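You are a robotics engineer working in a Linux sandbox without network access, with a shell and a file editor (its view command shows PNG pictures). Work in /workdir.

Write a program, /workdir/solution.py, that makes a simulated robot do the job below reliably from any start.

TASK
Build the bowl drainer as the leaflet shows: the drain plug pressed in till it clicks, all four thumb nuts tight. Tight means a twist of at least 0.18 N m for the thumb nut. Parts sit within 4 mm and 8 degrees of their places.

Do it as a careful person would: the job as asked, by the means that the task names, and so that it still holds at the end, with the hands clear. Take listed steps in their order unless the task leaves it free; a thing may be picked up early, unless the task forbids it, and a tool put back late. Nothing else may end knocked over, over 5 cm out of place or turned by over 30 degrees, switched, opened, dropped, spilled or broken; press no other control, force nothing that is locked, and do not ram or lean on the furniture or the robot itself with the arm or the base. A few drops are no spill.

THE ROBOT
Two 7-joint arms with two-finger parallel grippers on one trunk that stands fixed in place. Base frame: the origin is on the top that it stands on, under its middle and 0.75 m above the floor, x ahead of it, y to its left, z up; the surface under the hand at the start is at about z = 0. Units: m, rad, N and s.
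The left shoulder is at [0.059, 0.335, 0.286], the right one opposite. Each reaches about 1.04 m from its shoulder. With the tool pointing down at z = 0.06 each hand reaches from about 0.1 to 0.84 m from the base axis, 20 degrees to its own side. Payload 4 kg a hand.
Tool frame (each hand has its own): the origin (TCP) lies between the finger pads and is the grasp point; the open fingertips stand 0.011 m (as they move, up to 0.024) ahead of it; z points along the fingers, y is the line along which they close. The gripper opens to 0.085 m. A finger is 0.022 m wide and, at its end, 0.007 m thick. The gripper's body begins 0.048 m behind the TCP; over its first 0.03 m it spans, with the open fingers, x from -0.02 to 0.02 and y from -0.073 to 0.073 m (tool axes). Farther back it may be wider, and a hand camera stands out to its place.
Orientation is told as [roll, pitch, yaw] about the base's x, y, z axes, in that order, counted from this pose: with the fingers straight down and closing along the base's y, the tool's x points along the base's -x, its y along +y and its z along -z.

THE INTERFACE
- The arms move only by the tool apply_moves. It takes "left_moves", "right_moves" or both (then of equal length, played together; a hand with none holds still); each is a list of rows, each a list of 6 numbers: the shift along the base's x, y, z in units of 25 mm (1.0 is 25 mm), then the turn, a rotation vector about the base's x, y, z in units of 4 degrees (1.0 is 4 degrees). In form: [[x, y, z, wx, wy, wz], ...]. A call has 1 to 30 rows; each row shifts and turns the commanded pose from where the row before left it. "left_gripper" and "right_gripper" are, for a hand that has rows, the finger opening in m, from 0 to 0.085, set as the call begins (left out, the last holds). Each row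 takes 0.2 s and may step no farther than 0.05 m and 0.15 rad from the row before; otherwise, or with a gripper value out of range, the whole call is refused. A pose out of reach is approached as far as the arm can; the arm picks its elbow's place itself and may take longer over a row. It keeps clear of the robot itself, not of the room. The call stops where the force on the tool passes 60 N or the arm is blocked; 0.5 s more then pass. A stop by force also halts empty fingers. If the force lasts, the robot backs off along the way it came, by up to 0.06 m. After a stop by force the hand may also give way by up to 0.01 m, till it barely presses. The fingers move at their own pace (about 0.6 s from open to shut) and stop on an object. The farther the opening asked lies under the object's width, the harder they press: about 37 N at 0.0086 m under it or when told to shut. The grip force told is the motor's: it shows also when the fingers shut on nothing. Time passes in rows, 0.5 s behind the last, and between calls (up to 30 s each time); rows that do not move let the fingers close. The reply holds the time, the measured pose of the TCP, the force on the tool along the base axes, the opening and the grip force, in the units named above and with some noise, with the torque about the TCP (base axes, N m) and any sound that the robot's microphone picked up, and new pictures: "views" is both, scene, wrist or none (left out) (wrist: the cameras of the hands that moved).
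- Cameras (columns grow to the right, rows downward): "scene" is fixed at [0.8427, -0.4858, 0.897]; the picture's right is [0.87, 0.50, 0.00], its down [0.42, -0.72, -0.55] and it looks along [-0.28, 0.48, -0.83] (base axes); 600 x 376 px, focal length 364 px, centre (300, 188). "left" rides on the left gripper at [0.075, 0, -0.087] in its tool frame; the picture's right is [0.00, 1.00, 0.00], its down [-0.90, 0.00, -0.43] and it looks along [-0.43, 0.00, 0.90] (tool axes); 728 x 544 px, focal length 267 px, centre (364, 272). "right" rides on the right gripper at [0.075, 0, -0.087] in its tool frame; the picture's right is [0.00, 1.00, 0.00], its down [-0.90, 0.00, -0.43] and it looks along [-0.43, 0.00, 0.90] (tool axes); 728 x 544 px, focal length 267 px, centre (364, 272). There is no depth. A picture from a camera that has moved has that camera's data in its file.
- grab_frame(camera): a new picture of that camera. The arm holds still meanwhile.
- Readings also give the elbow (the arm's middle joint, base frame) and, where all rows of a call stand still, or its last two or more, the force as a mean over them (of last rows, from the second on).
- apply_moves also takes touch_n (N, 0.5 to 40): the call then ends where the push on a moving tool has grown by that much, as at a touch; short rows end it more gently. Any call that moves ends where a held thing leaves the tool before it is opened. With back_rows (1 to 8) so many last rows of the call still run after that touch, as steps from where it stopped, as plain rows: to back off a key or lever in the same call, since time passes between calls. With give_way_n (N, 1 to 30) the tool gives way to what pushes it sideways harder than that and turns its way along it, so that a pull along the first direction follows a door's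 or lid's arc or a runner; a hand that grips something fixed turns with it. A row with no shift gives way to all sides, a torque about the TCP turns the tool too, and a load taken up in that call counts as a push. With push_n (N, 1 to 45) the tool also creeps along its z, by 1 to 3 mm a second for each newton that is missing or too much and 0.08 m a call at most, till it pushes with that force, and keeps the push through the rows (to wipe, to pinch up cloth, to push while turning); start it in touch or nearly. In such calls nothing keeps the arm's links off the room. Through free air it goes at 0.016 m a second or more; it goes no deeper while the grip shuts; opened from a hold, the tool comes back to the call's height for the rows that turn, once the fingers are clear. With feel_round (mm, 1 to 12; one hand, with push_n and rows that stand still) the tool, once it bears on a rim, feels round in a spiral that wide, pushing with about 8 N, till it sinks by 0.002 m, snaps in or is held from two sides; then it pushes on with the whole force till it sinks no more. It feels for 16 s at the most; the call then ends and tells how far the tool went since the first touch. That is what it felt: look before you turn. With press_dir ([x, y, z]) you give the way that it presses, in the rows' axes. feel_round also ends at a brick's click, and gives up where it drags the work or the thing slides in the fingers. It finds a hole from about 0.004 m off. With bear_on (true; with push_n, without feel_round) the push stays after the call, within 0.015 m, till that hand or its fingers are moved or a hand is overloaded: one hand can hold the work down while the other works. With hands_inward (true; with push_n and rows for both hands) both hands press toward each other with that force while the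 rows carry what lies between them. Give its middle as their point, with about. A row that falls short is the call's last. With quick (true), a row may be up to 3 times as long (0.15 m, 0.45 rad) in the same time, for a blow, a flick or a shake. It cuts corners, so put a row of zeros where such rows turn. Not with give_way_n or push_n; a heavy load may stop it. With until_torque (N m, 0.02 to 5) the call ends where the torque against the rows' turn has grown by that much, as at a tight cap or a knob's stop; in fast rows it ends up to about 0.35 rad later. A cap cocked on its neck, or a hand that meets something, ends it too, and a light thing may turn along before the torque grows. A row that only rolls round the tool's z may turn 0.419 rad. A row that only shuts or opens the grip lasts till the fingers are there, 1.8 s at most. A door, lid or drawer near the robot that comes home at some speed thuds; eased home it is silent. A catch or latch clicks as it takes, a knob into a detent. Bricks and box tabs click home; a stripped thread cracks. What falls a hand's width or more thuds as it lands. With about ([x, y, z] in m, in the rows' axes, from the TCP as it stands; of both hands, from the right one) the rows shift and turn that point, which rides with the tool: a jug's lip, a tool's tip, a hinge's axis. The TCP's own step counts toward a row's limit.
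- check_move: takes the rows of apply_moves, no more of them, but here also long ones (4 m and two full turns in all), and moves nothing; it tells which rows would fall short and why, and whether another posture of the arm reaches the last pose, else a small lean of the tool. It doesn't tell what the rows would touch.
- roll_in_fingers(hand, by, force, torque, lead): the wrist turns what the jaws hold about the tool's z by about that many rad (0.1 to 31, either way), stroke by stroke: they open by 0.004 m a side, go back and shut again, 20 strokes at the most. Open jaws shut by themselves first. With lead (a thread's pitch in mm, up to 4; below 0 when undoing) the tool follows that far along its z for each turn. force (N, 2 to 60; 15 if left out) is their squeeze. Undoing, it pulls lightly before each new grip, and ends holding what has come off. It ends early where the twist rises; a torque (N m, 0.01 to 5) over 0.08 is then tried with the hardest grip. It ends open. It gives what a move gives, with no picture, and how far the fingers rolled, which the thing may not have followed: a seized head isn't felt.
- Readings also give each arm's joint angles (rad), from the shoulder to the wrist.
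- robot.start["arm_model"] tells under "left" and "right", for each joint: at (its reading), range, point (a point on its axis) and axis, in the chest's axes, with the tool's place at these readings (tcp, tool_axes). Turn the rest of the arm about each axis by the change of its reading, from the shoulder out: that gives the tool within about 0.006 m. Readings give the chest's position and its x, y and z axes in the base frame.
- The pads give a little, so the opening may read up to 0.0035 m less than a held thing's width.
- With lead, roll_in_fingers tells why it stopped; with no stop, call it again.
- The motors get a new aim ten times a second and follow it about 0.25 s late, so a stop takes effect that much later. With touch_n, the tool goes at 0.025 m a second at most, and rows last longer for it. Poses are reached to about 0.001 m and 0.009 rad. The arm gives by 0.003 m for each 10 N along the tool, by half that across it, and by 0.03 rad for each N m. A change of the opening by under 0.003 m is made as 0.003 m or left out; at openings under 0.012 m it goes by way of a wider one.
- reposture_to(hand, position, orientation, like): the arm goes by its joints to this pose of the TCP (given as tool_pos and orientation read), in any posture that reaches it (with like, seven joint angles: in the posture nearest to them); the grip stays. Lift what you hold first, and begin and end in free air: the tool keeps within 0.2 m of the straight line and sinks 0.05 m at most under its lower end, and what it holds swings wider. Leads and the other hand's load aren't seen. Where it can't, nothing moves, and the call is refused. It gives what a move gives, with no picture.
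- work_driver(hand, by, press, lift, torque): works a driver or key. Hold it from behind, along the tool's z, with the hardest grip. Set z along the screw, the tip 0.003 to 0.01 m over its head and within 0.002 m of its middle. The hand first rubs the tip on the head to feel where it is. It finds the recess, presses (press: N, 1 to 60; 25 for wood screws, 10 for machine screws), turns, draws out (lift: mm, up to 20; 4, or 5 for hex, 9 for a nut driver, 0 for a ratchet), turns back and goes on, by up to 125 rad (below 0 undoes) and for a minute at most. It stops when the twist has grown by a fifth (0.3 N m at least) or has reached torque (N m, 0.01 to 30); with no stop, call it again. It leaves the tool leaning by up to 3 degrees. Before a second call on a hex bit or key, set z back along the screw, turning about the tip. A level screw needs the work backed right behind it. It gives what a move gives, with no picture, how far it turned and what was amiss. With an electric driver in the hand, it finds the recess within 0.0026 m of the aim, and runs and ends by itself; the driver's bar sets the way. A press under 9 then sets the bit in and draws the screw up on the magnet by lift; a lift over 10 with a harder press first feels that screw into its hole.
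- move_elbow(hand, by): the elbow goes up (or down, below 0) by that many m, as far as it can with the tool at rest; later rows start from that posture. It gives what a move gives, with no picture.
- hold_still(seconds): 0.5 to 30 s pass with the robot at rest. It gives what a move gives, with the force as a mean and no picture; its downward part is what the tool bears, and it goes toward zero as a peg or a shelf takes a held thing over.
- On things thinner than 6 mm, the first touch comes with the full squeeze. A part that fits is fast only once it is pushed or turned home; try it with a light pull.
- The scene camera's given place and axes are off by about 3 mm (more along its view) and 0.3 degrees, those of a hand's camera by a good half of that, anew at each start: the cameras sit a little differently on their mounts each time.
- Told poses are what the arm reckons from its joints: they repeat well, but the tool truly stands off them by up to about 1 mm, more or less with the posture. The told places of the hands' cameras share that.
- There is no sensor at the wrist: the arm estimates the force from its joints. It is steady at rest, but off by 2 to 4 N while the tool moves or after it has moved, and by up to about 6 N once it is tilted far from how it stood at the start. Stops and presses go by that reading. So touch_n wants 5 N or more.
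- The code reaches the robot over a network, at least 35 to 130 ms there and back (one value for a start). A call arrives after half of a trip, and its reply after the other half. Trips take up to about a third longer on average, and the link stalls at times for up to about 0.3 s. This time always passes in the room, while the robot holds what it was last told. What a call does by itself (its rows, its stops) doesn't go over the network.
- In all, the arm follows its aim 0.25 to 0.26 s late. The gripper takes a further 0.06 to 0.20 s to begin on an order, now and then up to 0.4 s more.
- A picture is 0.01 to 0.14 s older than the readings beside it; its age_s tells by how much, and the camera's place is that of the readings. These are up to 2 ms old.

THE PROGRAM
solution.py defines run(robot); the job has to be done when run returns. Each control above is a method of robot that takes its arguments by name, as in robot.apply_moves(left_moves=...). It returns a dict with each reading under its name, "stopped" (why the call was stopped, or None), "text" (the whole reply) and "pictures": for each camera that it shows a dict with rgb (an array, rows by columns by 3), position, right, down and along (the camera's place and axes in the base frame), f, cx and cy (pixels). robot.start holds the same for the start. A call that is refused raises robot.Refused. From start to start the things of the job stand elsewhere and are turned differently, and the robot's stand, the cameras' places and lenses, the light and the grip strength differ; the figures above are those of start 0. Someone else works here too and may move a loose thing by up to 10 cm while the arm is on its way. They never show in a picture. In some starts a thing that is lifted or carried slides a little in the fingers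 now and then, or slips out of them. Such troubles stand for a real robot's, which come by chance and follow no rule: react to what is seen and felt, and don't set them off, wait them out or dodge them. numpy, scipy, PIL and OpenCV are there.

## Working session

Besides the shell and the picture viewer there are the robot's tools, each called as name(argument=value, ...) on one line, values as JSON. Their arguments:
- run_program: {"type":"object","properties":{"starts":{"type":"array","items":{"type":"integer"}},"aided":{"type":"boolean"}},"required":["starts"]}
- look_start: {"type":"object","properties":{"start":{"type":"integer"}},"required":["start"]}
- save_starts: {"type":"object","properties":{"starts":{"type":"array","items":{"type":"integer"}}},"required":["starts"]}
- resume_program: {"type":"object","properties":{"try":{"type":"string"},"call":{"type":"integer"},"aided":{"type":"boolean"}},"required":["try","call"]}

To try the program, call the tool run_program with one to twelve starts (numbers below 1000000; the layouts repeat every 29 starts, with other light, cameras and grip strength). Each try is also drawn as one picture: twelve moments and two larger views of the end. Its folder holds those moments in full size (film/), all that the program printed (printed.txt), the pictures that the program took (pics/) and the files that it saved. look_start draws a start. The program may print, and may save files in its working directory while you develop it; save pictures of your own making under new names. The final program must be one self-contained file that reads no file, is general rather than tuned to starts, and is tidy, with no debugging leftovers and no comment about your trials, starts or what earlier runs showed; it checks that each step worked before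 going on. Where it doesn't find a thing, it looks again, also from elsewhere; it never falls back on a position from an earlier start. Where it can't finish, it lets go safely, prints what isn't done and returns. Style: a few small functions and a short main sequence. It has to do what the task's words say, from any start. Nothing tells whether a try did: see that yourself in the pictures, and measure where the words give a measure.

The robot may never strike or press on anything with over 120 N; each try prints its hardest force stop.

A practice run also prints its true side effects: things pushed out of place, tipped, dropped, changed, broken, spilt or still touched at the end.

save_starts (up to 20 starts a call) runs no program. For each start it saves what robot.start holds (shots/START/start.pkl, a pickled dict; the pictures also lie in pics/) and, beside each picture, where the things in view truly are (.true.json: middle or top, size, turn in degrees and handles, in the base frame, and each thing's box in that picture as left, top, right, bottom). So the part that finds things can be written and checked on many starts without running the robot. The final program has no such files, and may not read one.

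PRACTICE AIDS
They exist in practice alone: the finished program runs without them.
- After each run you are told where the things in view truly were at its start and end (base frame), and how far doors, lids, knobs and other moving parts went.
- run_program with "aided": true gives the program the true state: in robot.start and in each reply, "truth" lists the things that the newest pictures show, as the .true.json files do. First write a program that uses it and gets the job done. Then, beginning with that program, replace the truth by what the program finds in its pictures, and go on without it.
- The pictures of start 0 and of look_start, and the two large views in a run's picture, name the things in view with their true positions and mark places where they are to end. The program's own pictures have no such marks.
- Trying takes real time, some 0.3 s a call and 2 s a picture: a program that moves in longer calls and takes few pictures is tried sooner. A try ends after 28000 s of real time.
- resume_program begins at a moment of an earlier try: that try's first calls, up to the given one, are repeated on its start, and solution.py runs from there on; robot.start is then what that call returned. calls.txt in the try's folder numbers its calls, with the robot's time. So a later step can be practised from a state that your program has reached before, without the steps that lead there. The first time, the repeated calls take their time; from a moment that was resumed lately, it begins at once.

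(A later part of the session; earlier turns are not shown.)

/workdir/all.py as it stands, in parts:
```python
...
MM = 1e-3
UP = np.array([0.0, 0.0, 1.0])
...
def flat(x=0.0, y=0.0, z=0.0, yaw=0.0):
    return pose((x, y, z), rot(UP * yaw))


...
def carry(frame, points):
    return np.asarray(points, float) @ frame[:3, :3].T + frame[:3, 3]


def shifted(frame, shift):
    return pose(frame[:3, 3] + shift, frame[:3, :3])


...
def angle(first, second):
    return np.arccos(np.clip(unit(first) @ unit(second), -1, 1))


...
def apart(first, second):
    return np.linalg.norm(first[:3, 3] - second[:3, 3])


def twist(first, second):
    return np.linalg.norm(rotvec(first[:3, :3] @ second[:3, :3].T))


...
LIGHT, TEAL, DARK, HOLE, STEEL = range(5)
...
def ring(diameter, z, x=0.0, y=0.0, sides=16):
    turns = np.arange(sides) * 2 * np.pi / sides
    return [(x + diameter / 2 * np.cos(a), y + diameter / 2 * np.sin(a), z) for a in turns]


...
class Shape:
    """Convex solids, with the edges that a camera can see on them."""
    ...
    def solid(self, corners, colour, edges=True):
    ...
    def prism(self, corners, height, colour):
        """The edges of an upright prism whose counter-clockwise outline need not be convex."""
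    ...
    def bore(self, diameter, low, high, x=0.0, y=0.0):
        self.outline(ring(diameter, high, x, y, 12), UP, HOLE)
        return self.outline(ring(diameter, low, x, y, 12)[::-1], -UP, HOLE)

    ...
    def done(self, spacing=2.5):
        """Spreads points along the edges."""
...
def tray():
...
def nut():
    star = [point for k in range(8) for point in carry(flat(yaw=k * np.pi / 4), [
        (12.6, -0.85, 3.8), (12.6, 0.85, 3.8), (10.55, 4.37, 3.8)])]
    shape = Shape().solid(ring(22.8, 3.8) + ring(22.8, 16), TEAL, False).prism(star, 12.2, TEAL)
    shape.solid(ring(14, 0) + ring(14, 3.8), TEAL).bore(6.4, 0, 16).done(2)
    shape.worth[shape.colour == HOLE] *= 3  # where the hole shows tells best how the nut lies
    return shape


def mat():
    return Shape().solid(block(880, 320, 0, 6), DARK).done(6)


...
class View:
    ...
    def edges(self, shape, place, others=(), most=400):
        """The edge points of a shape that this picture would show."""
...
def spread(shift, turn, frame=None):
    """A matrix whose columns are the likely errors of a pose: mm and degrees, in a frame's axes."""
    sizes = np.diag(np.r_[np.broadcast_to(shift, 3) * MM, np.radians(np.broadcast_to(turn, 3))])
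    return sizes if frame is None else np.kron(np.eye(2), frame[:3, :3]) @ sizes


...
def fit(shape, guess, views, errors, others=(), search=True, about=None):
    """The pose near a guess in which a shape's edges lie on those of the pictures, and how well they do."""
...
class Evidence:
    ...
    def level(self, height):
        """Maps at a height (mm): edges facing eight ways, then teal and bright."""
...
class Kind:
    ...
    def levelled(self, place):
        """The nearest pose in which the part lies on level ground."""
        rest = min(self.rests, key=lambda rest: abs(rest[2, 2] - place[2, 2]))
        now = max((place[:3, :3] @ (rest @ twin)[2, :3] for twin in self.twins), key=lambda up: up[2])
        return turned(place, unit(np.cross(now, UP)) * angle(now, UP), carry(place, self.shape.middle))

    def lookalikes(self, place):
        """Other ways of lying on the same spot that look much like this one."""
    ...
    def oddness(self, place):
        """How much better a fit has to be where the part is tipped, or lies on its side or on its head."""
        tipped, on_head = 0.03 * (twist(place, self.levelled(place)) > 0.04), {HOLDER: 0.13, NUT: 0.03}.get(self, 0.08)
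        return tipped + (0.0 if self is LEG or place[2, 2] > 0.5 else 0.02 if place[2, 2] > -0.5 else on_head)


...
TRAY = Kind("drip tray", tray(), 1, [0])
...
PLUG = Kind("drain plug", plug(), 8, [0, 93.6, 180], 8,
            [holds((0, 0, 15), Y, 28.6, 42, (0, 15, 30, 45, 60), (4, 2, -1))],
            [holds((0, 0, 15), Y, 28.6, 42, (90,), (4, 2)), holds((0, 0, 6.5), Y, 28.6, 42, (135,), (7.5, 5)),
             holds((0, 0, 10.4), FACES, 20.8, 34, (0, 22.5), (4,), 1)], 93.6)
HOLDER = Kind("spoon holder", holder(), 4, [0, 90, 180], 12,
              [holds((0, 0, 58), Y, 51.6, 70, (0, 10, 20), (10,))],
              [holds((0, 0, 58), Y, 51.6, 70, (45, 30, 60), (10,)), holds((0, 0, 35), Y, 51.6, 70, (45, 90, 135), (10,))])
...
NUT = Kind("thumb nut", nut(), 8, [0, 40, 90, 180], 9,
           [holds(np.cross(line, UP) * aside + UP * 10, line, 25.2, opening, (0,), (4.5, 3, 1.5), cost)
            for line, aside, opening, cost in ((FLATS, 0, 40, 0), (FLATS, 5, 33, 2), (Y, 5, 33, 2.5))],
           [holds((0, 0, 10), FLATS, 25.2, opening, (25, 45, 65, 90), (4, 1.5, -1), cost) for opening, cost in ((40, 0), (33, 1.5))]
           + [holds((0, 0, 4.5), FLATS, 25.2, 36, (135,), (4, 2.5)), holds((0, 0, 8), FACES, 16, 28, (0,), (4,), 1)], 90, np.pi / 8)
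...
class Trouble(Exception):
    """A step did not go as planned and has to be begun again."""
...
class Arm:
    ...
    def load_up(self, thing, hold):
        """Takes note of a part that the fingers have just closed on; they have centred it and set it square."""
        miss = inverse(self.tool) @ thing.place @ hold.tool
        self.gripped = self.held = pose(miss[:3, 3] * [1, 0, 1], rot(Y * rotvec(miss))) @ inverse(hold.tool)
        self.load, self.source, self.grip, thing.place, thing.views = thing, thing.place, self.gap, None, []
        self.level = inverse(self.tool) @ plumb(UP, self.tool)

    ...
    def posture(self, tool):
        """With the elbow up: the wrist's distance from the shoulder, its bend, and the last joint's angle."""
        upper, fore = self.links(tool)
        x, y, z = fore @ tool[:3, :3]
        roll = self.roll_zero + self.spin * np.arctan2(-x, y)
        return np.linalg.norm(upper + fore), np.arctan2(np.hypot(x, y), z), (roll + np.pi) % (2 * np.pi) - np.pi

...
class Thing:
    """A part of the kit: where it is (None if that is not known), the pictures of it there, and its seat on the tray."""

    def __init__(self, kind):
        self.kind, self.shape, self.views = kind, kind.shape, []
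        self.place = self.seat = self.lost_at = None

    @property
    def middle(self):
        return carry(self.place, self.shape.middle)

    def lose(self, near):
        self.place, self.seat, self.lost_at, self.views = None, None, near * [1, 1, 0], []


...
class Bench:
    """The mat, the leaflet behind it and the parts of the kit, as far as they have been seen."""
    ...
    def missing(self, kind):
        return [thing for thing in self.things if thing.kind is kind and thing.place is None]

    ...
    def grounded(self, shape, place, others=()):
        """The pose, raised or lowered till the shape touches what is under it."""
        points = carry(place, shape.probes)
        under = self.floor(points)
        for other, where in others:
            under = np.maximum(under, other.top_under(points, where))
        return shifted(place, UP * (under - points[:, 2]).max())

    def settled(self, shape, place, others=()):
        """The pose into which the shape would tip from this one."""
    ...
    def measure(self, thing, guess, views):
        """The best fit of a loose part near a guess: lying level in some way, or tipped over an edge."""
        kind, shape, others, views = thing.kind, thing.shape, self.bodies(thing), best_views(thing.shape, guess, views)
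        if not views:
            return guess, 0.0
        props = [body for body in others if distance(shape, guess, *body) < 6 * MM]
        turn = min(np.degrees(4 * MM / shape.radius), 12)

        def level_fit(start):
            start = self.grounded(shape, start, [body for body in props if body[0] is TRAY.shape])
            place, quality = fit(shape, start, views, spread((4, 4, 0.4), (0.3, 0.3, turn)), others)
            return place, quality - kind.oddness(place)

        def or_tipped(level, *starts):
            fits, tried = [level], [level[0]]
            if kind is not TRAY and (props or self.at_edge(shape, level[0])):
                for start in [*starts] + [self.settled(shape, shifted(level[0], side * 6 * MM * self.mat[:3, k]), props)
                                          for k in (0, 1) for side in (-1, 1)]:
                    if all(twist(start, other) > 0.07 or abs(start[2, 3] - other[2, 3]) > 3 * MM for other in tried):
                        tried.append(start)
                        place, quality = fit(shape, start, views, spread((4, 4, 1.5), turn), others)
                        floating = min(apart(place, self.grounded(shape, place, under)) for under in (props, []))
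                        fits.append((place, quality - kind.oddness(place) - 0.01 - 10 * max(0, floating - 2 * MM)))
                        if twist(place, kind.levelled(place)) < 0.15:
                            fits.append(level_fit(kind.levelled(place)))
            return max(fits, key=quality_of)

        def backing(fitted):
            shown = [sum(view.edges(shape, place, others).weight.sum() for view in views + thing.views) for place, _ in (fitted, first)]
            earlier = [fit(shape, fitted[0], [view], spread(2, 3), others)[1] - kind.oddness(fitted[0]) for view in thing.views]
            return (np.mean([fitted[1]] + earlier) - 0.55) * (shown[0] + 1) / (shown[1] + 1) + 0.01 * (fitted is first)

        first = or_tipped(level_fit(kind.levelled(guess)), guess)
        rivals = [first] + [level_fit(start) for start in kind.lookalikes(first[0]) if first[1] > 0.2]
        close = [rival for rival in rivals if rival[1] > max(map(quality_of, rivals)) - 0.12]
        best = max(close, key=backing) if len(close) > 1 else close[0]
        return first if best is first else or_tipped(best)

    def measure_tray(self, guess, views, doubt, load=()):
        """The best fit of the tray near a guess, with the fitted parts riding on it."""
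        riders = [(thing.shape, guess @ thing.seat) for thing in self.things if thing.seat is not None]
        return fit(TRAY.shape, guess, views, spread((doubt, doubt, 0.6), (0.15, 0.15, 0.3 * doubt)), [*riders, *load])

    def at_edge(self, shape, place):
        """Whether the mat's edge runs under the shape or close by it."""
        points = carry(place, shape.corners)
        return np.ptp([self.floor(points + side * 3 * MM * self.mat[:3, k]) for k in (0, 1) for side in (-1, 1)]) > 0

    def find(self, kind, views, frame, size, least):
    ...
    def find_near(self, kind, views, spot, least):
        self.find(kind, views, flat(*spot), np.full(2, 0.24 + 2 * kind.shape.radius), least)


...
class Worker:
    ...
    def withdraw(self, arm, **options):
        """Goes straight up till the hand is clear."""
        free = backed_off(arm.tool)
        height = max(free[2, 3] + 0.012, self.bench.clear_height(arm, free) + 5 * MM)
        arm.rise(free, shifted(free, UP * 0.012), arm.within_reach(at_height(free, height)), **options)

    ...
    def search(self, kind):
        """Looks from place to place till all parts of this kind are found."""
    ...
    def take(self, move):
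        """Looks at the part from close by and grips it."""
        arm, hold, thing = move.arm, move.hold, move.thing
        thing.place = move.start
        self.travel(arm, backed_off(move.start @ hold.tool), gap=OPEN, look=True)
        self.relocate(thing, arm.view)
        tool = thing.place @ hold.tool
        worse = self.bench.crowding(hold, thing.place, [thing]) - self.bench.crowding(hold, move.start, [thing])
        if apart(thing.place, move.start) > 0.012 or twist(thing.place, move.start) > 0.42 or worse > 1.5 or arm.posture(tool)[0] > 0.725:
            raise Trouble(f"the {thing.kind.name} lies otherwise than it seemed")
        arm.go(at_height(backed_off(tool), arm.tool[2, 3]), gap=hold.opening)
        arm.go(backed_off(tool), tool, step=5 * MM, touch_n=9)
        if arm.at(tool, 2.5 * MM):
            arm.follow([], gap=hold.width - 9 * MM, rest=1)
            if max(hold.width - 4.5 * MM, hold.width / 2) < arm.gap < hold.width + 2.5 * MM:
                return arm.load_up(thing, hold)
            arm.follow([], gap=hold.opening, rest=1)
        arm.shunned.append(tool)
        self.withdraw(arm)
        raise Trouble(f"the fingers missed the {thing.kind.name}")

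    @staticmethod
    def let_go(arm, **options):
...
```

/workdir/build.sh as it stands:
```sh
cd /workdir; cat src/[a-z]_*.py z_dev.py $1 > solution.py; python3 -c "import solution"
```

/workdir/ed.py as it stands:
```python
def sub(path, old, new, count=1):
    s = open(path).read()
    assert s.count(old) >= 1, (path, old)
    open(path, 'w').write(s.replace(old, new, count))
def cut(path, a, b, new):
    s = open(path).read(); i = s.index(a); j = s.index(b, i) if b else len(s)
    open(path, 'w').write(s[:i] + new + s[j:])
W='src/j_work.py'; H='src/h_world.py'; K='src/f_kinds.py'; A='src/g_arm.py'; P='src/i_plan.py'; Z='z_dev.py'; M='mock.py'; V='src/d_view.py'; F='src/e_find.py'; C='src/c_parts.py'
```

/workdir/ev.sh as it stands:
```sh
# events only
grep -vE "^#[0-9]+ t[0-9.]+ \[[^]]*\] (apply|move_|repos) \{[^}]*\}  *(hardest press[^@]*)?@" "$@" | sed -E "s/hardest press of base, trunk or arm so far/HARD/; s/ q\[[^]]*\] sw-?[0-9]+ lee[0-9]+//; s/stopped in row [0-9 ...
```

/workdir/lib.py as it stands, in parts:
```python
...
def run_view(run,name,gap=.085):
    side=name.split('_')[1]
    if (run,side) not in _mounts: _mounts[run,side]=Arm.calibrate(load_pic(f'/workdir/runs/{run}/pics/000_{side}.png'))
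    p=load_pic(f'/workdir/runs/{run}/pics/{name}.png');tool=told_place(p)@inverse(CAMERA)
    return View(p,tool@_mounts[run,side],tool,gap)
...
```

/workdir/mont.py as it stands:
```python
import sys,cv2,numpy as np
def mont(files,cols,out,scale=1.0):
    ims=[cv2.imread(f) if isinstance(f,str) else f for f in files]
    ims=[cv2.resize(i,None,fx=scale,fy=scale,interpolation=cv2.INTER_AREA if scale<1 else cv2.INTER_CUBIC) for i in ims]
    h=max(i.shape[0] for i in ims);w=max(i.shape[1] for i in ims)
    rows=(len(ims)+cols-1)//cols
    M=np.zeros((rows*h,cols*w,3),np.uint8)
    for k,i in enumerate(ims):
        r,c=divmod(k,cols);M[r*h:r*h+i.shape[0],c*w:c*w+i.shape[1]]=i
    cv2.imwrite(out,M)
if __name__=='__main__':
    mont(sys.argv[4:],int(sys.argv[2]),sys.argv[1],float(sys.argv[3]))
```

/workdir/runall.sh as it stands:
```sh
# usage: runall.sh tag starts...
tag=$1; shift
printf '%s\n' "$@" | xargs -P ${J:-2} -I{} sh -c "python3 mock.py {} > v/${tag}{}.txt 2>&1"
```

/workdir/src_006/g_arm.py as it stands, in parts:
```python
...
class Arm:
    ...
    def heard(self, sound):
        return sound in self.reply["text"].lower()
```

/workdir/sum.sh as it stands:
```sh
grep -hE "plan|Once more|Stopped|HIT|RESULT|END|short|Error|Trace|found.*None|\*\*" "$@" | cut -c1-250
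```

```bash
cd /workdir && cat > e2.py <<'EOF'
from ed import *
cut(C, "    star = [point for k in range(8)", "    shape.worth[", '''    star = [point for k in range(8) for point in carry(flat(yaw=k * np.pi / 4), [
        (12.8, -0.85, 3.8), (12.8, 0.85, 3.8), (10.74, 4.45, 3.8)])]
    shape = Shape().solid(ring(23.2, 3.8) + ring(23.2, 16), TEAL, False).prism(star, 12.2, TEAL)
    shape.solid(ring(14.4, 0) + ring(14.4, 3.8), TEAL).bore(6.4, 0, 16).done(2)
''')
cut(K, "        tipped, on_head =", "        return tipped +", '''        tipped = (0.15 if self is PLUG and place[2, 2] > 0.5 else 0.03) * (twist(place, self.levelled(place)) > 0.04)
        on_head = {HOLDER: 0.13, NUT: 0.03}.get(self, 0.08)
''')
cut(H, '''    """A part of the kit: where''', "        self.place = self.seat = self.lost_at", '''    """A part of the kit: where it is (None if that is not known), the pictures of it there, and its seat on the tray.

    refuted lists the poses in which it seemed to lie till the fingers found it otherwise.
    """

    def __init__(self, kind):
        self.kind, self.shape, self.views, self.refuted = kind, kind.shape, [], []
''')
sub(H, '''    def lose(self, near):''', '''    def refutations(self, place):
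        return sum(np.linalg.norm(carry(place, self.shape.middle) - carry(other, self.shape.middle)) < 0.01
                   and angle(place[:3, 2], other[:3, 2]) < 0.5 for other in self.refuted)

    def lose(self, near):''')
cut(H, "        def level_fit(start):", "    def measure_tray(", '''        def level_fit(start):
            start = self.grounded(shape, start, [body for body in props if body[0] is TRAY.shape])
            errors = spread((4, 4, 0.5), (0.3, 0.3, turn))
            errors[3:, 3] += start[:3, 2] * np.radians(roll)
            place, quality = fit(shape, start, views, errors, others)
            return kind.levelled(place), quality - kind.oddness(kind.levelled(place))

        def or_tipped(level, *starts):
            fits, tried = [level], [level[0]]
            if kind is not TRAY and (props or self.at_edge(shape, level[0])):
                for start in [*starts] + [self.settled(shape, shifted(level[0], side * 6 * MM * self.mat[:3, k]), props)
                                          for k in (0, 1) for side in (-1, 1)]:
                    if all(twist(start, other) > 0.07 or abs(start[2, 3] - other[2, 3]) > 3 * MM for other in tried):
                        tried.append(start)
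                        place, quality = fit(shape, start, views, spread((4, 4, 1.5), turn), others)
                        floating = min(apart(place, self.grounded(shape, place, under)) for under in (props, []))
                        fits.append((place, quality - kind.oddness(place) - 0.01 - 10 * max(0, floating - 2 * MM)))
                        if twist(place, kind.levelled(place)) < 0.15:
                            fits.append(level_fit(kind.levelled(place)))
            return max(fits, key=quality_of)

        def or_propped(fitted):
            """A large part that fits poorly may rest on something that has not been seen there."""
            if kind is TRAY or shape.radius < 0.03 or not 0.25 < fitted[1] < 0.55:
                return fitted
            place, quality = fit(shape, shifted(fitted[0], UP * 4 * MM), views, spread((6, 6, 5), (10, 10, turn)), others)
            floating = apart(place, self.grounded(shape, place))
            return (place, quality - kind.oddness(place) - 0.05) if quality > 0.65 and floating < 4 * MM else fitted

        def backing(fitted):
            shown = [sum(view.edges(shape, place, others).weight.sum() for view in views + thing.views) for place, _ in (fitted, first)]
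            earlier = [fit(shape, fitted[0], [view], spread(2, (3, 3, 3 + roll), fitted[0]), others)[1] for view in thing.views]
            quality = np.mean([fitted[1], *(np.array(earlier) - kind.oddness(fitted[0]))])
            return (quality - 0.55) * (shown[0] + 1) / (shown[1] + 1) + 0.01 * (fitted is first)

        def standing(fitted):
            return fitted[1] - 0.4 * thing.refutations(fitted[0])

        first = or_tipped(level_fit(kind.levelled(guess)), guess)
        rivals = [first] + [level_fit(start) for start in kind.lookalikes(first[0]) if first[1] > 0.2]
        close = [rival for rival in rivals if standing(rival) > max(map(standing, rivals)) - 0.12]
        best = max(close, key=backing) if len(close) > 1 else close[0]
        return or_propped(first if best is first else or_tipped(best))

''')
sub(H, "        turn = min(np.degrees(4 * MM / shape.radius), 12)\n", "        turn, roll = min(np.degrees(4 * MM / shape.radius), 12), 12 * (kind is NUT and abs(guess[2, 2]) < 0.9)\n")
sub(H, "            errors[3:, 3] += start[:3, 2] * np.radians(roll)\n", "            errors[3:, 3] += start[:3, 2] * np.radians(roll) * (abs(start[2, 2]) < 0.9)\n")
sub(H, "12 * (kind is NUT and abs(guess[2, 2]) < 0.9)", "12 * (kind is NUT)")
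sub(A, "self.load, self.source, self.grip, thing.place, thing.views = thing, thing.place, self.gap, None, []",
       "self.load, self.source, self.grip = thing, thing.place, self.gap\n        thing.place, thing.views, thing.refuted = None, [], []")
sub(W, '''        if apart(thing.place, move.start) > 0.012 or twist(thing.place, move.start) > 0.42 or worse > 1.5 or arm.posture(tool)[0] > 0.725:
''', '''        swung = twist(thing.place, move.start) > 0.55 or angle(thing.place[:3, 2], move.start[:3, 2]) > 0.42
        if apart(thing.place, move.start) > 0.012 or swung or worse > 1.5 or arm.posture(tool)[0] > 0.725:
''')
sub(W, '''            if max(hold.width - 4.5 * MM, hold.width / 2) < arm.gap < hold.width + 2.5 * MM:
                return arm.load_up(thing, hold)
''', '''            if max(hold.width - (3 if thing.kind is PLUG else 4.5) * MM, hold.width / 2) < arm.gap < hold.width + 2.5 * MM:
                return arm.load_up(thing, hold)
            thing.refuted.append(thing.place)
''')
sub(W, '''        self.withdraw(arm)
        if arm.clicks == clicks:
            print("The drain plug is pressed down as far as it goes, but no click was heard.")
''', '''        proud = arm.tool[2, 3] - top[2] > 3 * MM
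        self.withdraw(arm)
        if arm.clicks == clicks and proud:
            thing.lose(thing.middle)
            raise Trouble("the drain plug does not click in")
        if arm.clicks == clicks:
            print("The drain plug is pressed down to its place, but no click was heard.")
''')
EOF
python3 e2.py && cat > t31.py <<'EOF'
from lib import *
lib_log=log
R='009_start4';P=np.array([.3548,.1325,.019])
def bench(R):
    B=Bench();txt=open(f'runs/{R}/printed.txt').read();m=re.search(r"   mat \[(.*?)\] (\S+)",txt);x,y,_=map(float,m[1].split())
    B.mat=flat(x*MM,y*MM,0,np.radians(float(m[2])));B.leaflet=B.mat@flat(0,.21);return B
B=bench(R)
for n in('182_left','184_left','186_left','188_left','193_left','198_left','210_left'):
    for t in B.things: t.place=None
    B.find_near(NUT,[run_view(R,n)],P*[1,1,0],.5)
R='009_start0';B=bench(R)
for n in('235_left','237_left','239_left'):
    for t in B.things: t.place=None
    B.find_near(HOLDER,[run_view(R,n)],np.array([.65,.02,0]),.5)
t=B.missing(PLUG)[0];T=flat(.586,.002,.006)
for k in range(2):
    p,q=B.measure(t,T,[run_view(R,'202_right')]);print(p[2,2],q);t.refuted=[T]
EOF
python3 t31.py 2>&1 | cut -c1-200
```

```text
find thumb nut [(0.77, [457, 207, 14], 0), (0.53, [353, 133, 18], 90), (0.37, [311, 32, 18], 90), (0.63, [353, 133, 18], 90), (0.53, [357, 135, 18], 90), (0.62, [354, 133, 18], 90), (0.36, [465, 91, 1
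find thumb nut [(0.77, [456, 207, 14], 0), (0.58, [354, 132, 18], 90), (0.48, [354, 133, 18], 90), (0.57, [354, 132, 18], 90), (0.5, [354, 133, 18], 90), (0.5, [272, 64, 18], 90), (0.36, [464, 92, 14]
find thumb nut [(0.76, [353, 132, 18], 90), (0.76, [456, 206, 14], 0), (0.37, [465, 90, 14], 0), (0.36, [466, 90, 14], 0), (0.35, [470, 93, 17], 40)]
find thumb nut [(0.47, [238, 33, 18], 90), (0.36, [238, 28, 18], 90), (0.38, [272, 67, 18], 90), (0.62, [354, 133, 18], 90), (0.61, [354, 133, 18], 90), (0.61, [354, 133, 18], 90), (0.62, [354, 133, 1
find thumb nut [(0.62, [353, 132, 18], 90), (0.43, [302, 23, 18], 90), (0.41, [264, 61, 18], 90), (0.62, [353, 132, 18], 90), (0.69, [353, 132, 18], 90), (0.61, [353, 132, 18], 90), (0.32, [253, 50, 1
find thumb nut [(0.59, [354, 132, 18], 90), (0.45, [304, 24, 18], 90), (0.5, [275, 72, 18], 90), (0.57, [354, 132, 18], 90), (0.42, [277, 5, 18], 90), (0.63, [353, 132, 18], 90), (0.36, [267, 63, 18],
find thumb nut [(0.47, [353, 133, 18], 90), (0.41, [304, 24, 18], 90), (0.3, [241, 106, 18], 90), (0.44, [275, 72, 18], 90), (0.49, [354, 131, 18], 90), (0.36, [281, 5, 18], 90), (0.51, [354, 131, 18]
find spoon holder []
find spoon holder [(0.56, [644, 22, 40], 85), (0.33, [653, 24, 40], 0)]
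find spoon holder [(0.69, [646, 21, 38], 95)]
0.9999999999999996 0.3865672010668357
-1.0 0.4331611947199055
```

```bash
cd /workdir && sh sum.sh v/n6.txt | grep -v plan; pkill xargs; pkill -f mock.py; (T=drop,slide sh runall.sh d 2 &) ; sh runall.sh n 14; sleep 45; sh sum.sh v/n14.txt v/d2.txt | grep -v "plan.*[^y]$"
```

```text
Once more, as the side rail lies otherwise than it seemed.
** HIT hand-ground
END real 146 in calls 45 calls 285 pics 80
RESULT 6 sim 1029 real 146 unseated [] hits Counter({'hand-ground(touch)': 1})
   plan side rail 7.59 right relay
END real 174 in calls 38 calls 259 pics 76
RESULT 14 sim 928 real 174 unseated [] hits Counter()
** dropped wire hoop [679.3  92.7   6. ] 1.0
Once more, as the wire hoop slipped out of the fingers.
** slid wire hoop
** dropped rack leg [407.8 247.6  12.6] 6.123233995736766e-17
Once more, as the rack leg slipped out of the fingers.
   plan rack leg 6.76 right relay
** slid side rail
** dropped side rail [613.3  25.6  13.3] 6.123233995736766e-17
Once more, as the side rail slipped out of the fingers.
   plan side rail 9.03 right relay
** HIT hand-ground
** HIT load-thing
** HIT load-thing
** HIT load-thing
** HIT load-thing
** HIT load-thing
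** HIT load-thing
** HIT load-thing
** HIT load-thing
** HIT load-thing
Once more, as the side rail does not go in.
** HIT load-thing
** HIT load-thing
** HIT load-thing
** HIT load-thing
** HIT load-thing
** HIT load-thing
** HIT load-thing
** HIT load-thing
** HIT load-thing
Once more, as the side rail does not go in.
** HIT load-thing
** HIT load-thing
** HIT load-thing
** HIT load-thing
** HIT load-thing
** HIT load-thing
** HIT load-thing
** HIT load-thing
** HIT load-thing
Once more, as the side rail does not go in.
** HIT load-thing
** HIT load-thing
** HIT load-thing
** HIT load-thing
** HIT load-thing
** HIT load-thing
** HIT load-thing
** HIT load-thing
** HIT load-thing
Once more, as the side rail does not go in.
** HIT load-thing
** HIT load-thing
** HIT load-thing
** HIT load-thing
** HIT load-thing
** HIT load-thing
** HIT load-thing
** HIT load-thing
** HIT load-thing
Once more, as the side rail does not go in.
** HIT load-thing
** HIT load-thing
** HIT load-thing
** HIT load-thing
** HIT load-thing
** HIT load-thing
** HIT load-thing
** HIT load-thing
** HIT load-thing
Once more, as the side rail does not go in.
** HIT load-thing
** HIT load-thing
** HIT load-thing
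** HIT load-thing
** HIT load-thing
** HIT load-thing
** HIT load-thing
** HIT load-thing
** HIT load-thing
Once more, as the side rail does not go in.
** HIT load-thing
** HIT load-thing
** HIT load-thing
** HIT load-thing
** HIT load-thing
** HIT load-thing
** HIT load-thing
** HIT load-thing
** HIT load-thing
Once more, as the side rail does not go in.
** HIT load-thing
** HIT load-thing
** HIT load-thing
** HIT load-thing
** HIT load-thing
** HIT load-thing
** HIT load-thing
** HIT load-thing
** HIT load-thing
Once more, as the side rail does not go in.
** HIT load-thing
** HIT load-thing
** HIT load-thing
** HIT load-thing
** HIT load-thing
** HIT load-thing
** HIT load-thing
** HIT load-thing
** HIT load-thing
Once more, as the side rail does not go in.
** HIT load-thing
** HIT load-thing
** HIT load-thing
** HIT load-thing
** HIT load-thing
** HIT load-thing
** HIT load-thing
** HIT load-thing
** HIT load-thing
Once more, as the side rail does not go in.
Stopped, as the same step went wrong too often. Not fitted: side rail, thumb nut.
END real 186 in calls 75 calls 586 pics 136
RESULT 2 sim 250 real 186 unseated ['side rail', 'thumb nut', 'thumb nut', 'thumb nut', 'thumb nut'] hits Counter({'load-thing(touch)': 99, 'hand-ground(touch)': 1})
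```

```bash
cd /workdir && sh ev.sh v/d2.txt | awk '/dropped side rail/{c++} c>=1' | head -44 | cut -c1-170
```

```text
** dropped side rail [613.3  25.6  13.3] 6.123233995736766e-17
#226 t386.1 {left: 23} the held thing left the tool  
Once more, as the side rail slipped out of the fingers.
===== side rail real 125 call 226
#227 t389.2 {left: 10, left_gripper: 0.085}   
#228 t390.6 {left: 4, views: wrist}   
   find side rail [(0.94, [608, 29, 13], 90), (0.62, [589, 1, 14], 90)]
   plan side rail 9.03 right relay
#229 t397.2 {left: 30}   
#230 t398.8 {left: 5}   
#231 t399.8 {left: 2}   
#232 t406.9 {right: 30, right_gripper: 0.085}   
#233 t408.2 {right: 1, right_gripper: 0.085}   
#234 t409.8 {right: 5, views: wrist}   
   relocate side rail q0.87 d[0.1 0.  0.1] r[ 0.  -0.   0.1] err [0.  0.  0.2] tilt 90/90
#235 t411.1 {right: 1, right_gripper: 0.024}   
#236 t416.7 {right: 25, touch_n: 9}   
#237 t418.0 {right: 1, right_gripper: 0.0039}   
#238 t424.6 {right: 30}   
#239 t426.8 {right: 8}   
#240 t428.0 {right: 3, views: wrist}   
   load q0.91 d[-0.3  0.   0.1] r[-0.   0.1  0. ] err [ 0.3 -0.2  0.1] tilt 38/142
** HIT hand-ground
#241 t430.2 {right: 8, touch_n: 6} touch  
#242 t431.5 {right: 1, right_gripper: 0.0237}   
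#243 t433.3 {right: 6, views: wrist}   
===== side rail real 133 call 243
   plan side rail 0.02 right 
#244 t439.4 {right: 25, right_gripper: 0.085}   
#245 t440.8 {right: 4, views: wrist}   
   relocate side rail q0.89 d[-0.3  0.1 -0.1] r[ 0.  -0.  -0.1] err [-0.  -0.  -0.1] tilt 0/180
#246 t442.1 {right: 1, right_gripper: 0.03}   
#247 t443.7 {right: 5, touch_n: 9}   
#248 t445.0 {right: 1, right_gripper: 0.0055}   
#249 t447.8 {right: 11}   
#250 t449.0 {right: 3, views: wrist}   
   load q0.68 d[-0.3  0.1  0.3] r[-0.  -0.1  0.1] err [-0.3 -0.  -0.4] tilt 0/180
   tray drip tray q0.75 d[ 0.2 -0.5  0.4] r[ 0.1  0.  -0.1] err [ 0.1 -0.3  0.6] tilt 0/0
#251 t450.0 {right: 2}   
** HIT load-thing
#252 t451.4 {right: 11, touch_n: 7} touch  
   lowered d[-0.   0.  21.1] r[-0.  0. -0.] F [0 0 0] M [0 0 0] gap 14.3 j7 -0.32
** HIT load-thing
#253 t442.2 {right: 3, push_n: 15, feel_round: 4}   
```

```bash
cd /workdir && sh build.sh && wc -l solution.py
```

```text
1732 solution.py
```

run_program(starts=[49,35])

```text
start 49: the program ran to its end; ended at 1573 s after 372 calls; force stops 0; side effects: none; picture: runs/010_start49/film.png
truly, at the start (base frame, m): drip tray middle [0.464, -0.058, 0.021], turned 90.0 degrees; wire hoop middle [0.418, 0.147, 0.04], turned 86.0 degrees; wire hoop middle [0.418, 0.197, 0.04], turned 90.0 degrees; wire hoop middle [0.418, 0.247, 0.04], turned 94.0 degrees; rack leg middle [0.575, -0.391, 0.013], turned -84.0 degrees; rack leg middle [0.625, -0.39, 0.013], turned -84.0 degrees; rack leg middle [0.597, -0.185, 0.013], turned -84.0 degrees; rack leg middle [0.645, -0.185, 0.013], turned -84.0 degrees; wire shelf middle [0.457, -0.437, 0.012], turned 101.0 degrees; side rail middle [0.596, 0.012, 0.013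], turned 178.0 degrees; side rail middle [0.644, 0.013, 0.013], turned -178.0 degrees; spoon holder middle [0.513, 0.277, 0.041], turned -92.0 degrees; cross divider middle [0.542, 0.428, 0.022], turned -34.0 degrees; drain plug middle [0.704, 0.15, 0.014], turned -88.0 degrees; thumb nut middle [0.641, 0.357, 0.014], turned 6.0 degrees; thumb nut middle [0.586, 0.307, 0.014], turned 103.0 degrees
truly, at the end (base frame, m): drip tray middle [0.463, -0.051, 0.021], turned 90.0 degrees; wire hoop middle [0.463, -0.086, 0.046], turned 90.0 degrees; wire hoop middle [0.463, -0.138, 0.046], turned 90.0 degrees; wire hoop middle [0.463, -0.034, 0.046], turned -90.0 degrees; rack leg middle [0.527, -0.191, 0.089], turned 88.0 degrees; rack leg middle [0.399, -0.191, 0.089], turned 88.0 degrees; rack leg middle [0.527, 0.019, 0.089], turned 88.0 degrees; rack leg middle [0.399, 0.019, 0.089], turned 88.0 degrees; wire shelf middle [0.463, -0.086, 0.138], turned 90.0 degrees; side rail middle [0.464, -0.19, 0.15], turned -90.0 degrees; side rail middle [0.463, 0.019, 0.15], turned -89.0 degrees; spoon holder middle [0.428, 0.072, 0.047], turned -90.0 degrees; cross divider middle [0.429, 0.071, 0.058], turned -180.0 degrees; drain plug middle [0.508, 0.072, 0.027], turned -91.0 degrees; thumb nut middle [0.527, 0.019, 0.165], turned -56.0 degrees; thumb nut middle [0.399, 0.019, 0.165], turned 37.0 degrees
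-0.18, 1.08, -2.27] sw-9 lee205
   stroke d[ 0.2  0.3 -1.2] r[ 0.1 -0.2 -0. ] F [1.3 0.9 5.5] M [-150.  260.   60.] gap 25.7 j7 -2.27
#362 t1386.3 [0.0+3.3s] apply {'right_moves': 1, 'right_gripper': 0.0367}   @ p[528, -190, 191] q[0.49, 0.53, 0.31, 1.55, -0.18, 1.08, -2.27] sw-9 lee205
#363 t1387.9 [0.0+1.6s] apply {'right_moves': 1}   @ p[528, -191, 194] q[0.49, 0.53, 0.31, 1.55, -0.18, 1.09, -2.27] sw-9 lee206
#364 t1388.6 [0.0+0.9s] apply {'right_moves': 1}   @ p[527, -191, 192] q[0.49, 0.53, 0.31, 1.55, -0.18, 1.09, -2.27] sw-9 lee206
#365 t1449.2 [0.0+98.1s] roll_ {'hand': 'right', 'by': 16, 'force': 20, 'torque': 0.26, 'lead': 1.0}  fingers rolled: 13.788 | strokes: 5 @ p[528, -190, 191] q[0.93, 0.73, 1.13, 1.58, -0.68, 1.26, -3.06] sw-41 lee206
   stroke d[-0.3  0.7 -1.2] r[-0.  -0.6 -0. ] F [1.5 0.5 1.2] M [-10. 180.  20.] gap 38.2 j7 -3.06
#366 t1509.1 [0.0+98.4s] roll_ {'hand': 'right', 'by': 16, 'force': 20, 'torque': 0.26, 'lead': 1.0}  fingers rolled: 12.566 | strokes: 5 @ p[527, -190, 190] q[0.94, 0.74, 1.14, 1.58, -0.69, 1.27, -3.07] sw-42 lee206
   stroke d[-1.6  0.3 -2.6] r[-0.1 -0.6 -0. ] F [0.1 1.3 1.3] M [-230.  -20.   50.] gap 38.2 j7 -3.07
#367 t1563.5 [0.0+111.8s] roll_ {'hand': 'right', 'by': 16, 'force': 20, 'torque': 0.26, 'lead': 1.0} the twist at the wrist rose to the torque asked for fingers rolled: 8.919 | strokes: 5 | stopped: the twist at the wrist rose to the torque asked for @ p[526, -191, 188] q[0.87, 0.68, 0.99, 1.58, -0.59, 1.21, -2.66] sw-35 lee205
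   stroke d[-2.1 -0.3 -4.6] r[-0.2 -0.2 -0. ] F [-0.1  0.1  0.9] M [-70. -30.  20.] gap 38.6 j7 -2.67
#368 t1564.9 [0.0+9.8s] apply {'right_moves': 4, 'views': 'wrist'}   @ p[526, -191, 200] q[0.88, 0.66, 1.0, 1.56, -0.57, 1.24, -2.68] sw-35 lee206
   tray drip tray q0.78 d[-0.6 -0.4  0.3] r[ 0.1 -0.  -0.2] 
   inspect thumb nut q0.55 d[-1.7  0.8 -0. ] r[2.1 2.7 1. ] 
Fitted: 4 x thumb nut.
#369 t1567.0 [0.2+2.6s] move_ {'hand': 'right', 'by': 0.0464}   @ p[526, -191, 200] q[0.57, 0.53, 0.44, 1.55, -0.24, 1.12, -2.97] sw-13 lee206
#370 t1571.0 [0.1+5.1s] apply {'right_moves': 13}   @ p[409, -614, 360] q[-0.21, 0.37, 0.73, 1.31, -0.24, 1.55, -2.23] sw-18 lee228
#371 t1572.1 [0.0+1.6s] move_ {'hand': 'right', 'by': 0.0177}   @ p[409, -614, 360] q[-0.3, 0.35, 0.58, 1.31, -0.19, 1.54, -2.28] sw-14 lee228
#372 t1573.1 [0.0+1.1s] apply {'right_moves': 2}   @ p[408, -615, 360] q[-0.3, 0.35, 0.58, 1.31, -0.19, 1.54, -2.28] sw-14 lee228
END real 4056 in calls 3916 calls 372 pics 88

start 35: the program ran to its end; ended at 1454 s after 327 calls; force stops 0; side effects: none; picture: runs/010_start35/film.png
truly, at the start (base frame, m): drip tray middle [0.462, 0.0, 0.021], turned 90.0 degrees; wire hoop middle [0.417, 0.205, 0.04], turned 86.0 degrees; wire hoop middle [0.417, 0.255, 0.04], turned 90.0 degrees; wire hoop middle [0.417, 0.305, 0.04], turned 94.0 degrees; rack leg middle [0.572, -0.333, 0.013], turned -86.0 degrees; rack leg middle [0.622, -0.333, 0.013], turned -86.0 degrees; rack leg middle [0.594, -0.128, 0.013], turned -86.0 degrees; rack leg middle [0.642, -0.128, 0.013], turned -86.0 degrees; wire shelf middle [0.452, -0.31, 0.012], turned 92.0 degrees; side rail middle [0.594, 0.07, 0.013], turned 178.0 degrees; side rail middle [0.657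, 0.231, 0.013], turned 114.0 degrees; spoon holder middle [0.696, 0.344, 0.039], turned 95.0 degrees; cross divider middle [0.553, 0.425, 0.048], turned -114.0 degrees; drain plug middle [0.709, 0.157, 0.014], turned 90.0 degrees; thumb nut middle [0.491, 0.455, 0.013], turned 1.0 degrees; thumb nut middle [0.653, 0.438, 0.014], turned 88.0 degrees
truly, at the end (base frame, m): drip tray middle [0.463, 0.003, 0.021], turned 89.0 degrees; wire hoop middle [0.463, -0.032, 0.046], turned 89.0 degrees; wire hoop middle [0.462, -0.085, 0.046], turned 89.0 degrees; wire hoop middle [0.463, 0.019, 0.046], turned 89.0 degrees; rack leg middle [0.397, -0.136, 0.089], turned 87.0 degrees; rack leg middle [0.525, -0.138, 0.089], turned 86.0 degrees; rack leg middle [0.4, 0.074, 0.089], turned -93.0 degrees; rack leg middle [0.528, 0.071, 0.089], turned -93.0 degrees; wire shelf middle [0.463, -0.033, 0.138], turned 89.0 degrees; side rail middle [0.462, -0.137, 0.15], turned -90.0 degrees; side rail middle [0.464, 0.073, 0.15], turned 89.0 degrees; spoon holder middle [0.43, 0.126, 0.047], turned 89.0 degrees; cross divider middle [0.43, 0.126, 0.058], turned 179.0 degrees; drain plug middle [0.51, 0.125, 0.027], turned 92.0 degrees; thumb nut middle [0.525, -0.138, 0.165], turned 79.0 degrees; thumb nut middle [0.397, -0.136, 0.165], turned -8.0 degrees
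6.4] M [ 10. 140.  30.] gap 25.5 j7 -0.09
#317 t1259.9 [0.0+18.0s] apply {'right_moves': 20}   @ p[527, -139, 192] q[0.66, 0.58, 0.44, 1.5, -0.26, 1.12, -2.28] sw-14 lee140
   stroke d[-0.9 -1.2  0.3] r[ 0.1 -0.4 -0. ] F [ 0.2 -1.4  4.2] M [130. -20.  70.] gap 25.5 j7 -2.28
#318 t1261.3 [0.0+3.3s] apply {'right_moves': 1, 'right_gripper': 0.0365}   @ p[527, -139, 192] q[0.66, 0.58, 0.44, 1.49, -0.26, 1.12, -2.28] sw-14 lee140
#319 t1262.1 [0.0+1.6s] apply {'right_moves': 1}   @ p[528, -138, 194] q[0.66, 0.58, 0.44, 1.48, -0.26, 1.15, -2.28] sw-14 lee140
#320 t1262.9 [0.0+1.0s] apply {'right_moves': 1}   @ p[528, -138, 192] q[0.65, 0.58, 0.44, 1.48, -0.27, 1.13, -2.29] sw-14 lee140
#321 t1323.8 [0.0+133.2s] roll_ {'hand': 'right', 'by': 16, 'force': 20, 'torque': 0.26, 'lead': 1.0}  fingers rolled: 13.614 | strokes: 5 @ p[527, -138, 192] q[0.94, 0.7, 0.96, 1.5, -0.59, 1.24, -3.06] sw-35 lee140
   stroke d[-0.6  0.5  0.2] r[ 0.1 -0.4 -0. ] F [ 1.  -1.1  1.1] M [ 50. 120.  30.] gap 38.5 j7 -3.06
#322 t1383.1 [0.0+96.7s] roll_ {'hand': 'right', 'by': 16, 'force': 20, 'torque': 0.26, 'lead': 1.0}  fingers rolled: 12.566 | strokes: 5 @ p[526, -138, 191] q[0.96, 0.71, 0.99, 1.5, -0.6, 1.26, -3.06] sw-37 lee140
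   stroke d[-2.3  0.1 -0.9] r[-0.9 -0.1 -0. ] F [ 0.8 -1.7 -0.4] M [140.  80.   0.] gap 38.5 j7 -3.06
#323 t1445.2 [0.0+117.1s] roll_ {'hand': 'right', 'by': 16, 'force': 20, 'torque': 0.26, 'lead': 1.0} the twist at the wrist rose to the torque asked for fingers rolled: 9.652 | strokes: 6 | stopped: the twist at the wrist rose to the torque asked for @ p[525, -138, 189] q[0.54, 0.56, 0.23, 1.49, -0.12, 1.1, -0.74] sw-7 lee140
   stroke d[-2.7 -0.1 -3.5] r[-1.1 -0.2  0. ] F [2.4 0.1 1.1] M [-220.  190.   70.] gap 38.7 j7 -0.74
#324 t1446.6 [0.0+8.1s] apply {'right_moves': 4, 'views': 'wrist'}   @ p[525, -138, 202] q[0.54, 0.55, 0.23, 1.47, -0.11, 1.14, -0.74] sw-7 lee140
   tray drip tray q0.78 d[-1.6  0.4 -0.2] r[-0.  -0.  -0.5] 
   inspect thumb nut q0.75 d[ 0.6  0.7 -1.6] r[ 1.5 -3.5  4.3] 
Fitted: 4 x thumb nut.
#325 t1451.8 [0.6+5.6s] apply {'right_moves': 21}   @ p[409, -617, 359] q[-0.08, 0.43, 0.98, 1.31, -0.35, 1.58, -2.13] sw-27 lee164
#326 t1453.4 [0.0+1.9s] move_ {'hand': 'right', 'by': 0.0273}   @ p[409, -617, 359] q[-0.29, 0.36, 0.61, 1.3, -0.2, 1.54, -2.27] sw-15 lee164
#327 t1454.4 [0.0+1.3s] apply {'right_moves': 2}   @ p[409, -615, 360] q[-0.29, 0.35, 0.61, 1.3, -0.2, 1.54, -2.27] sw-15 lee164
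END real 3909 in calls 3758 calls 327 pics 81
```

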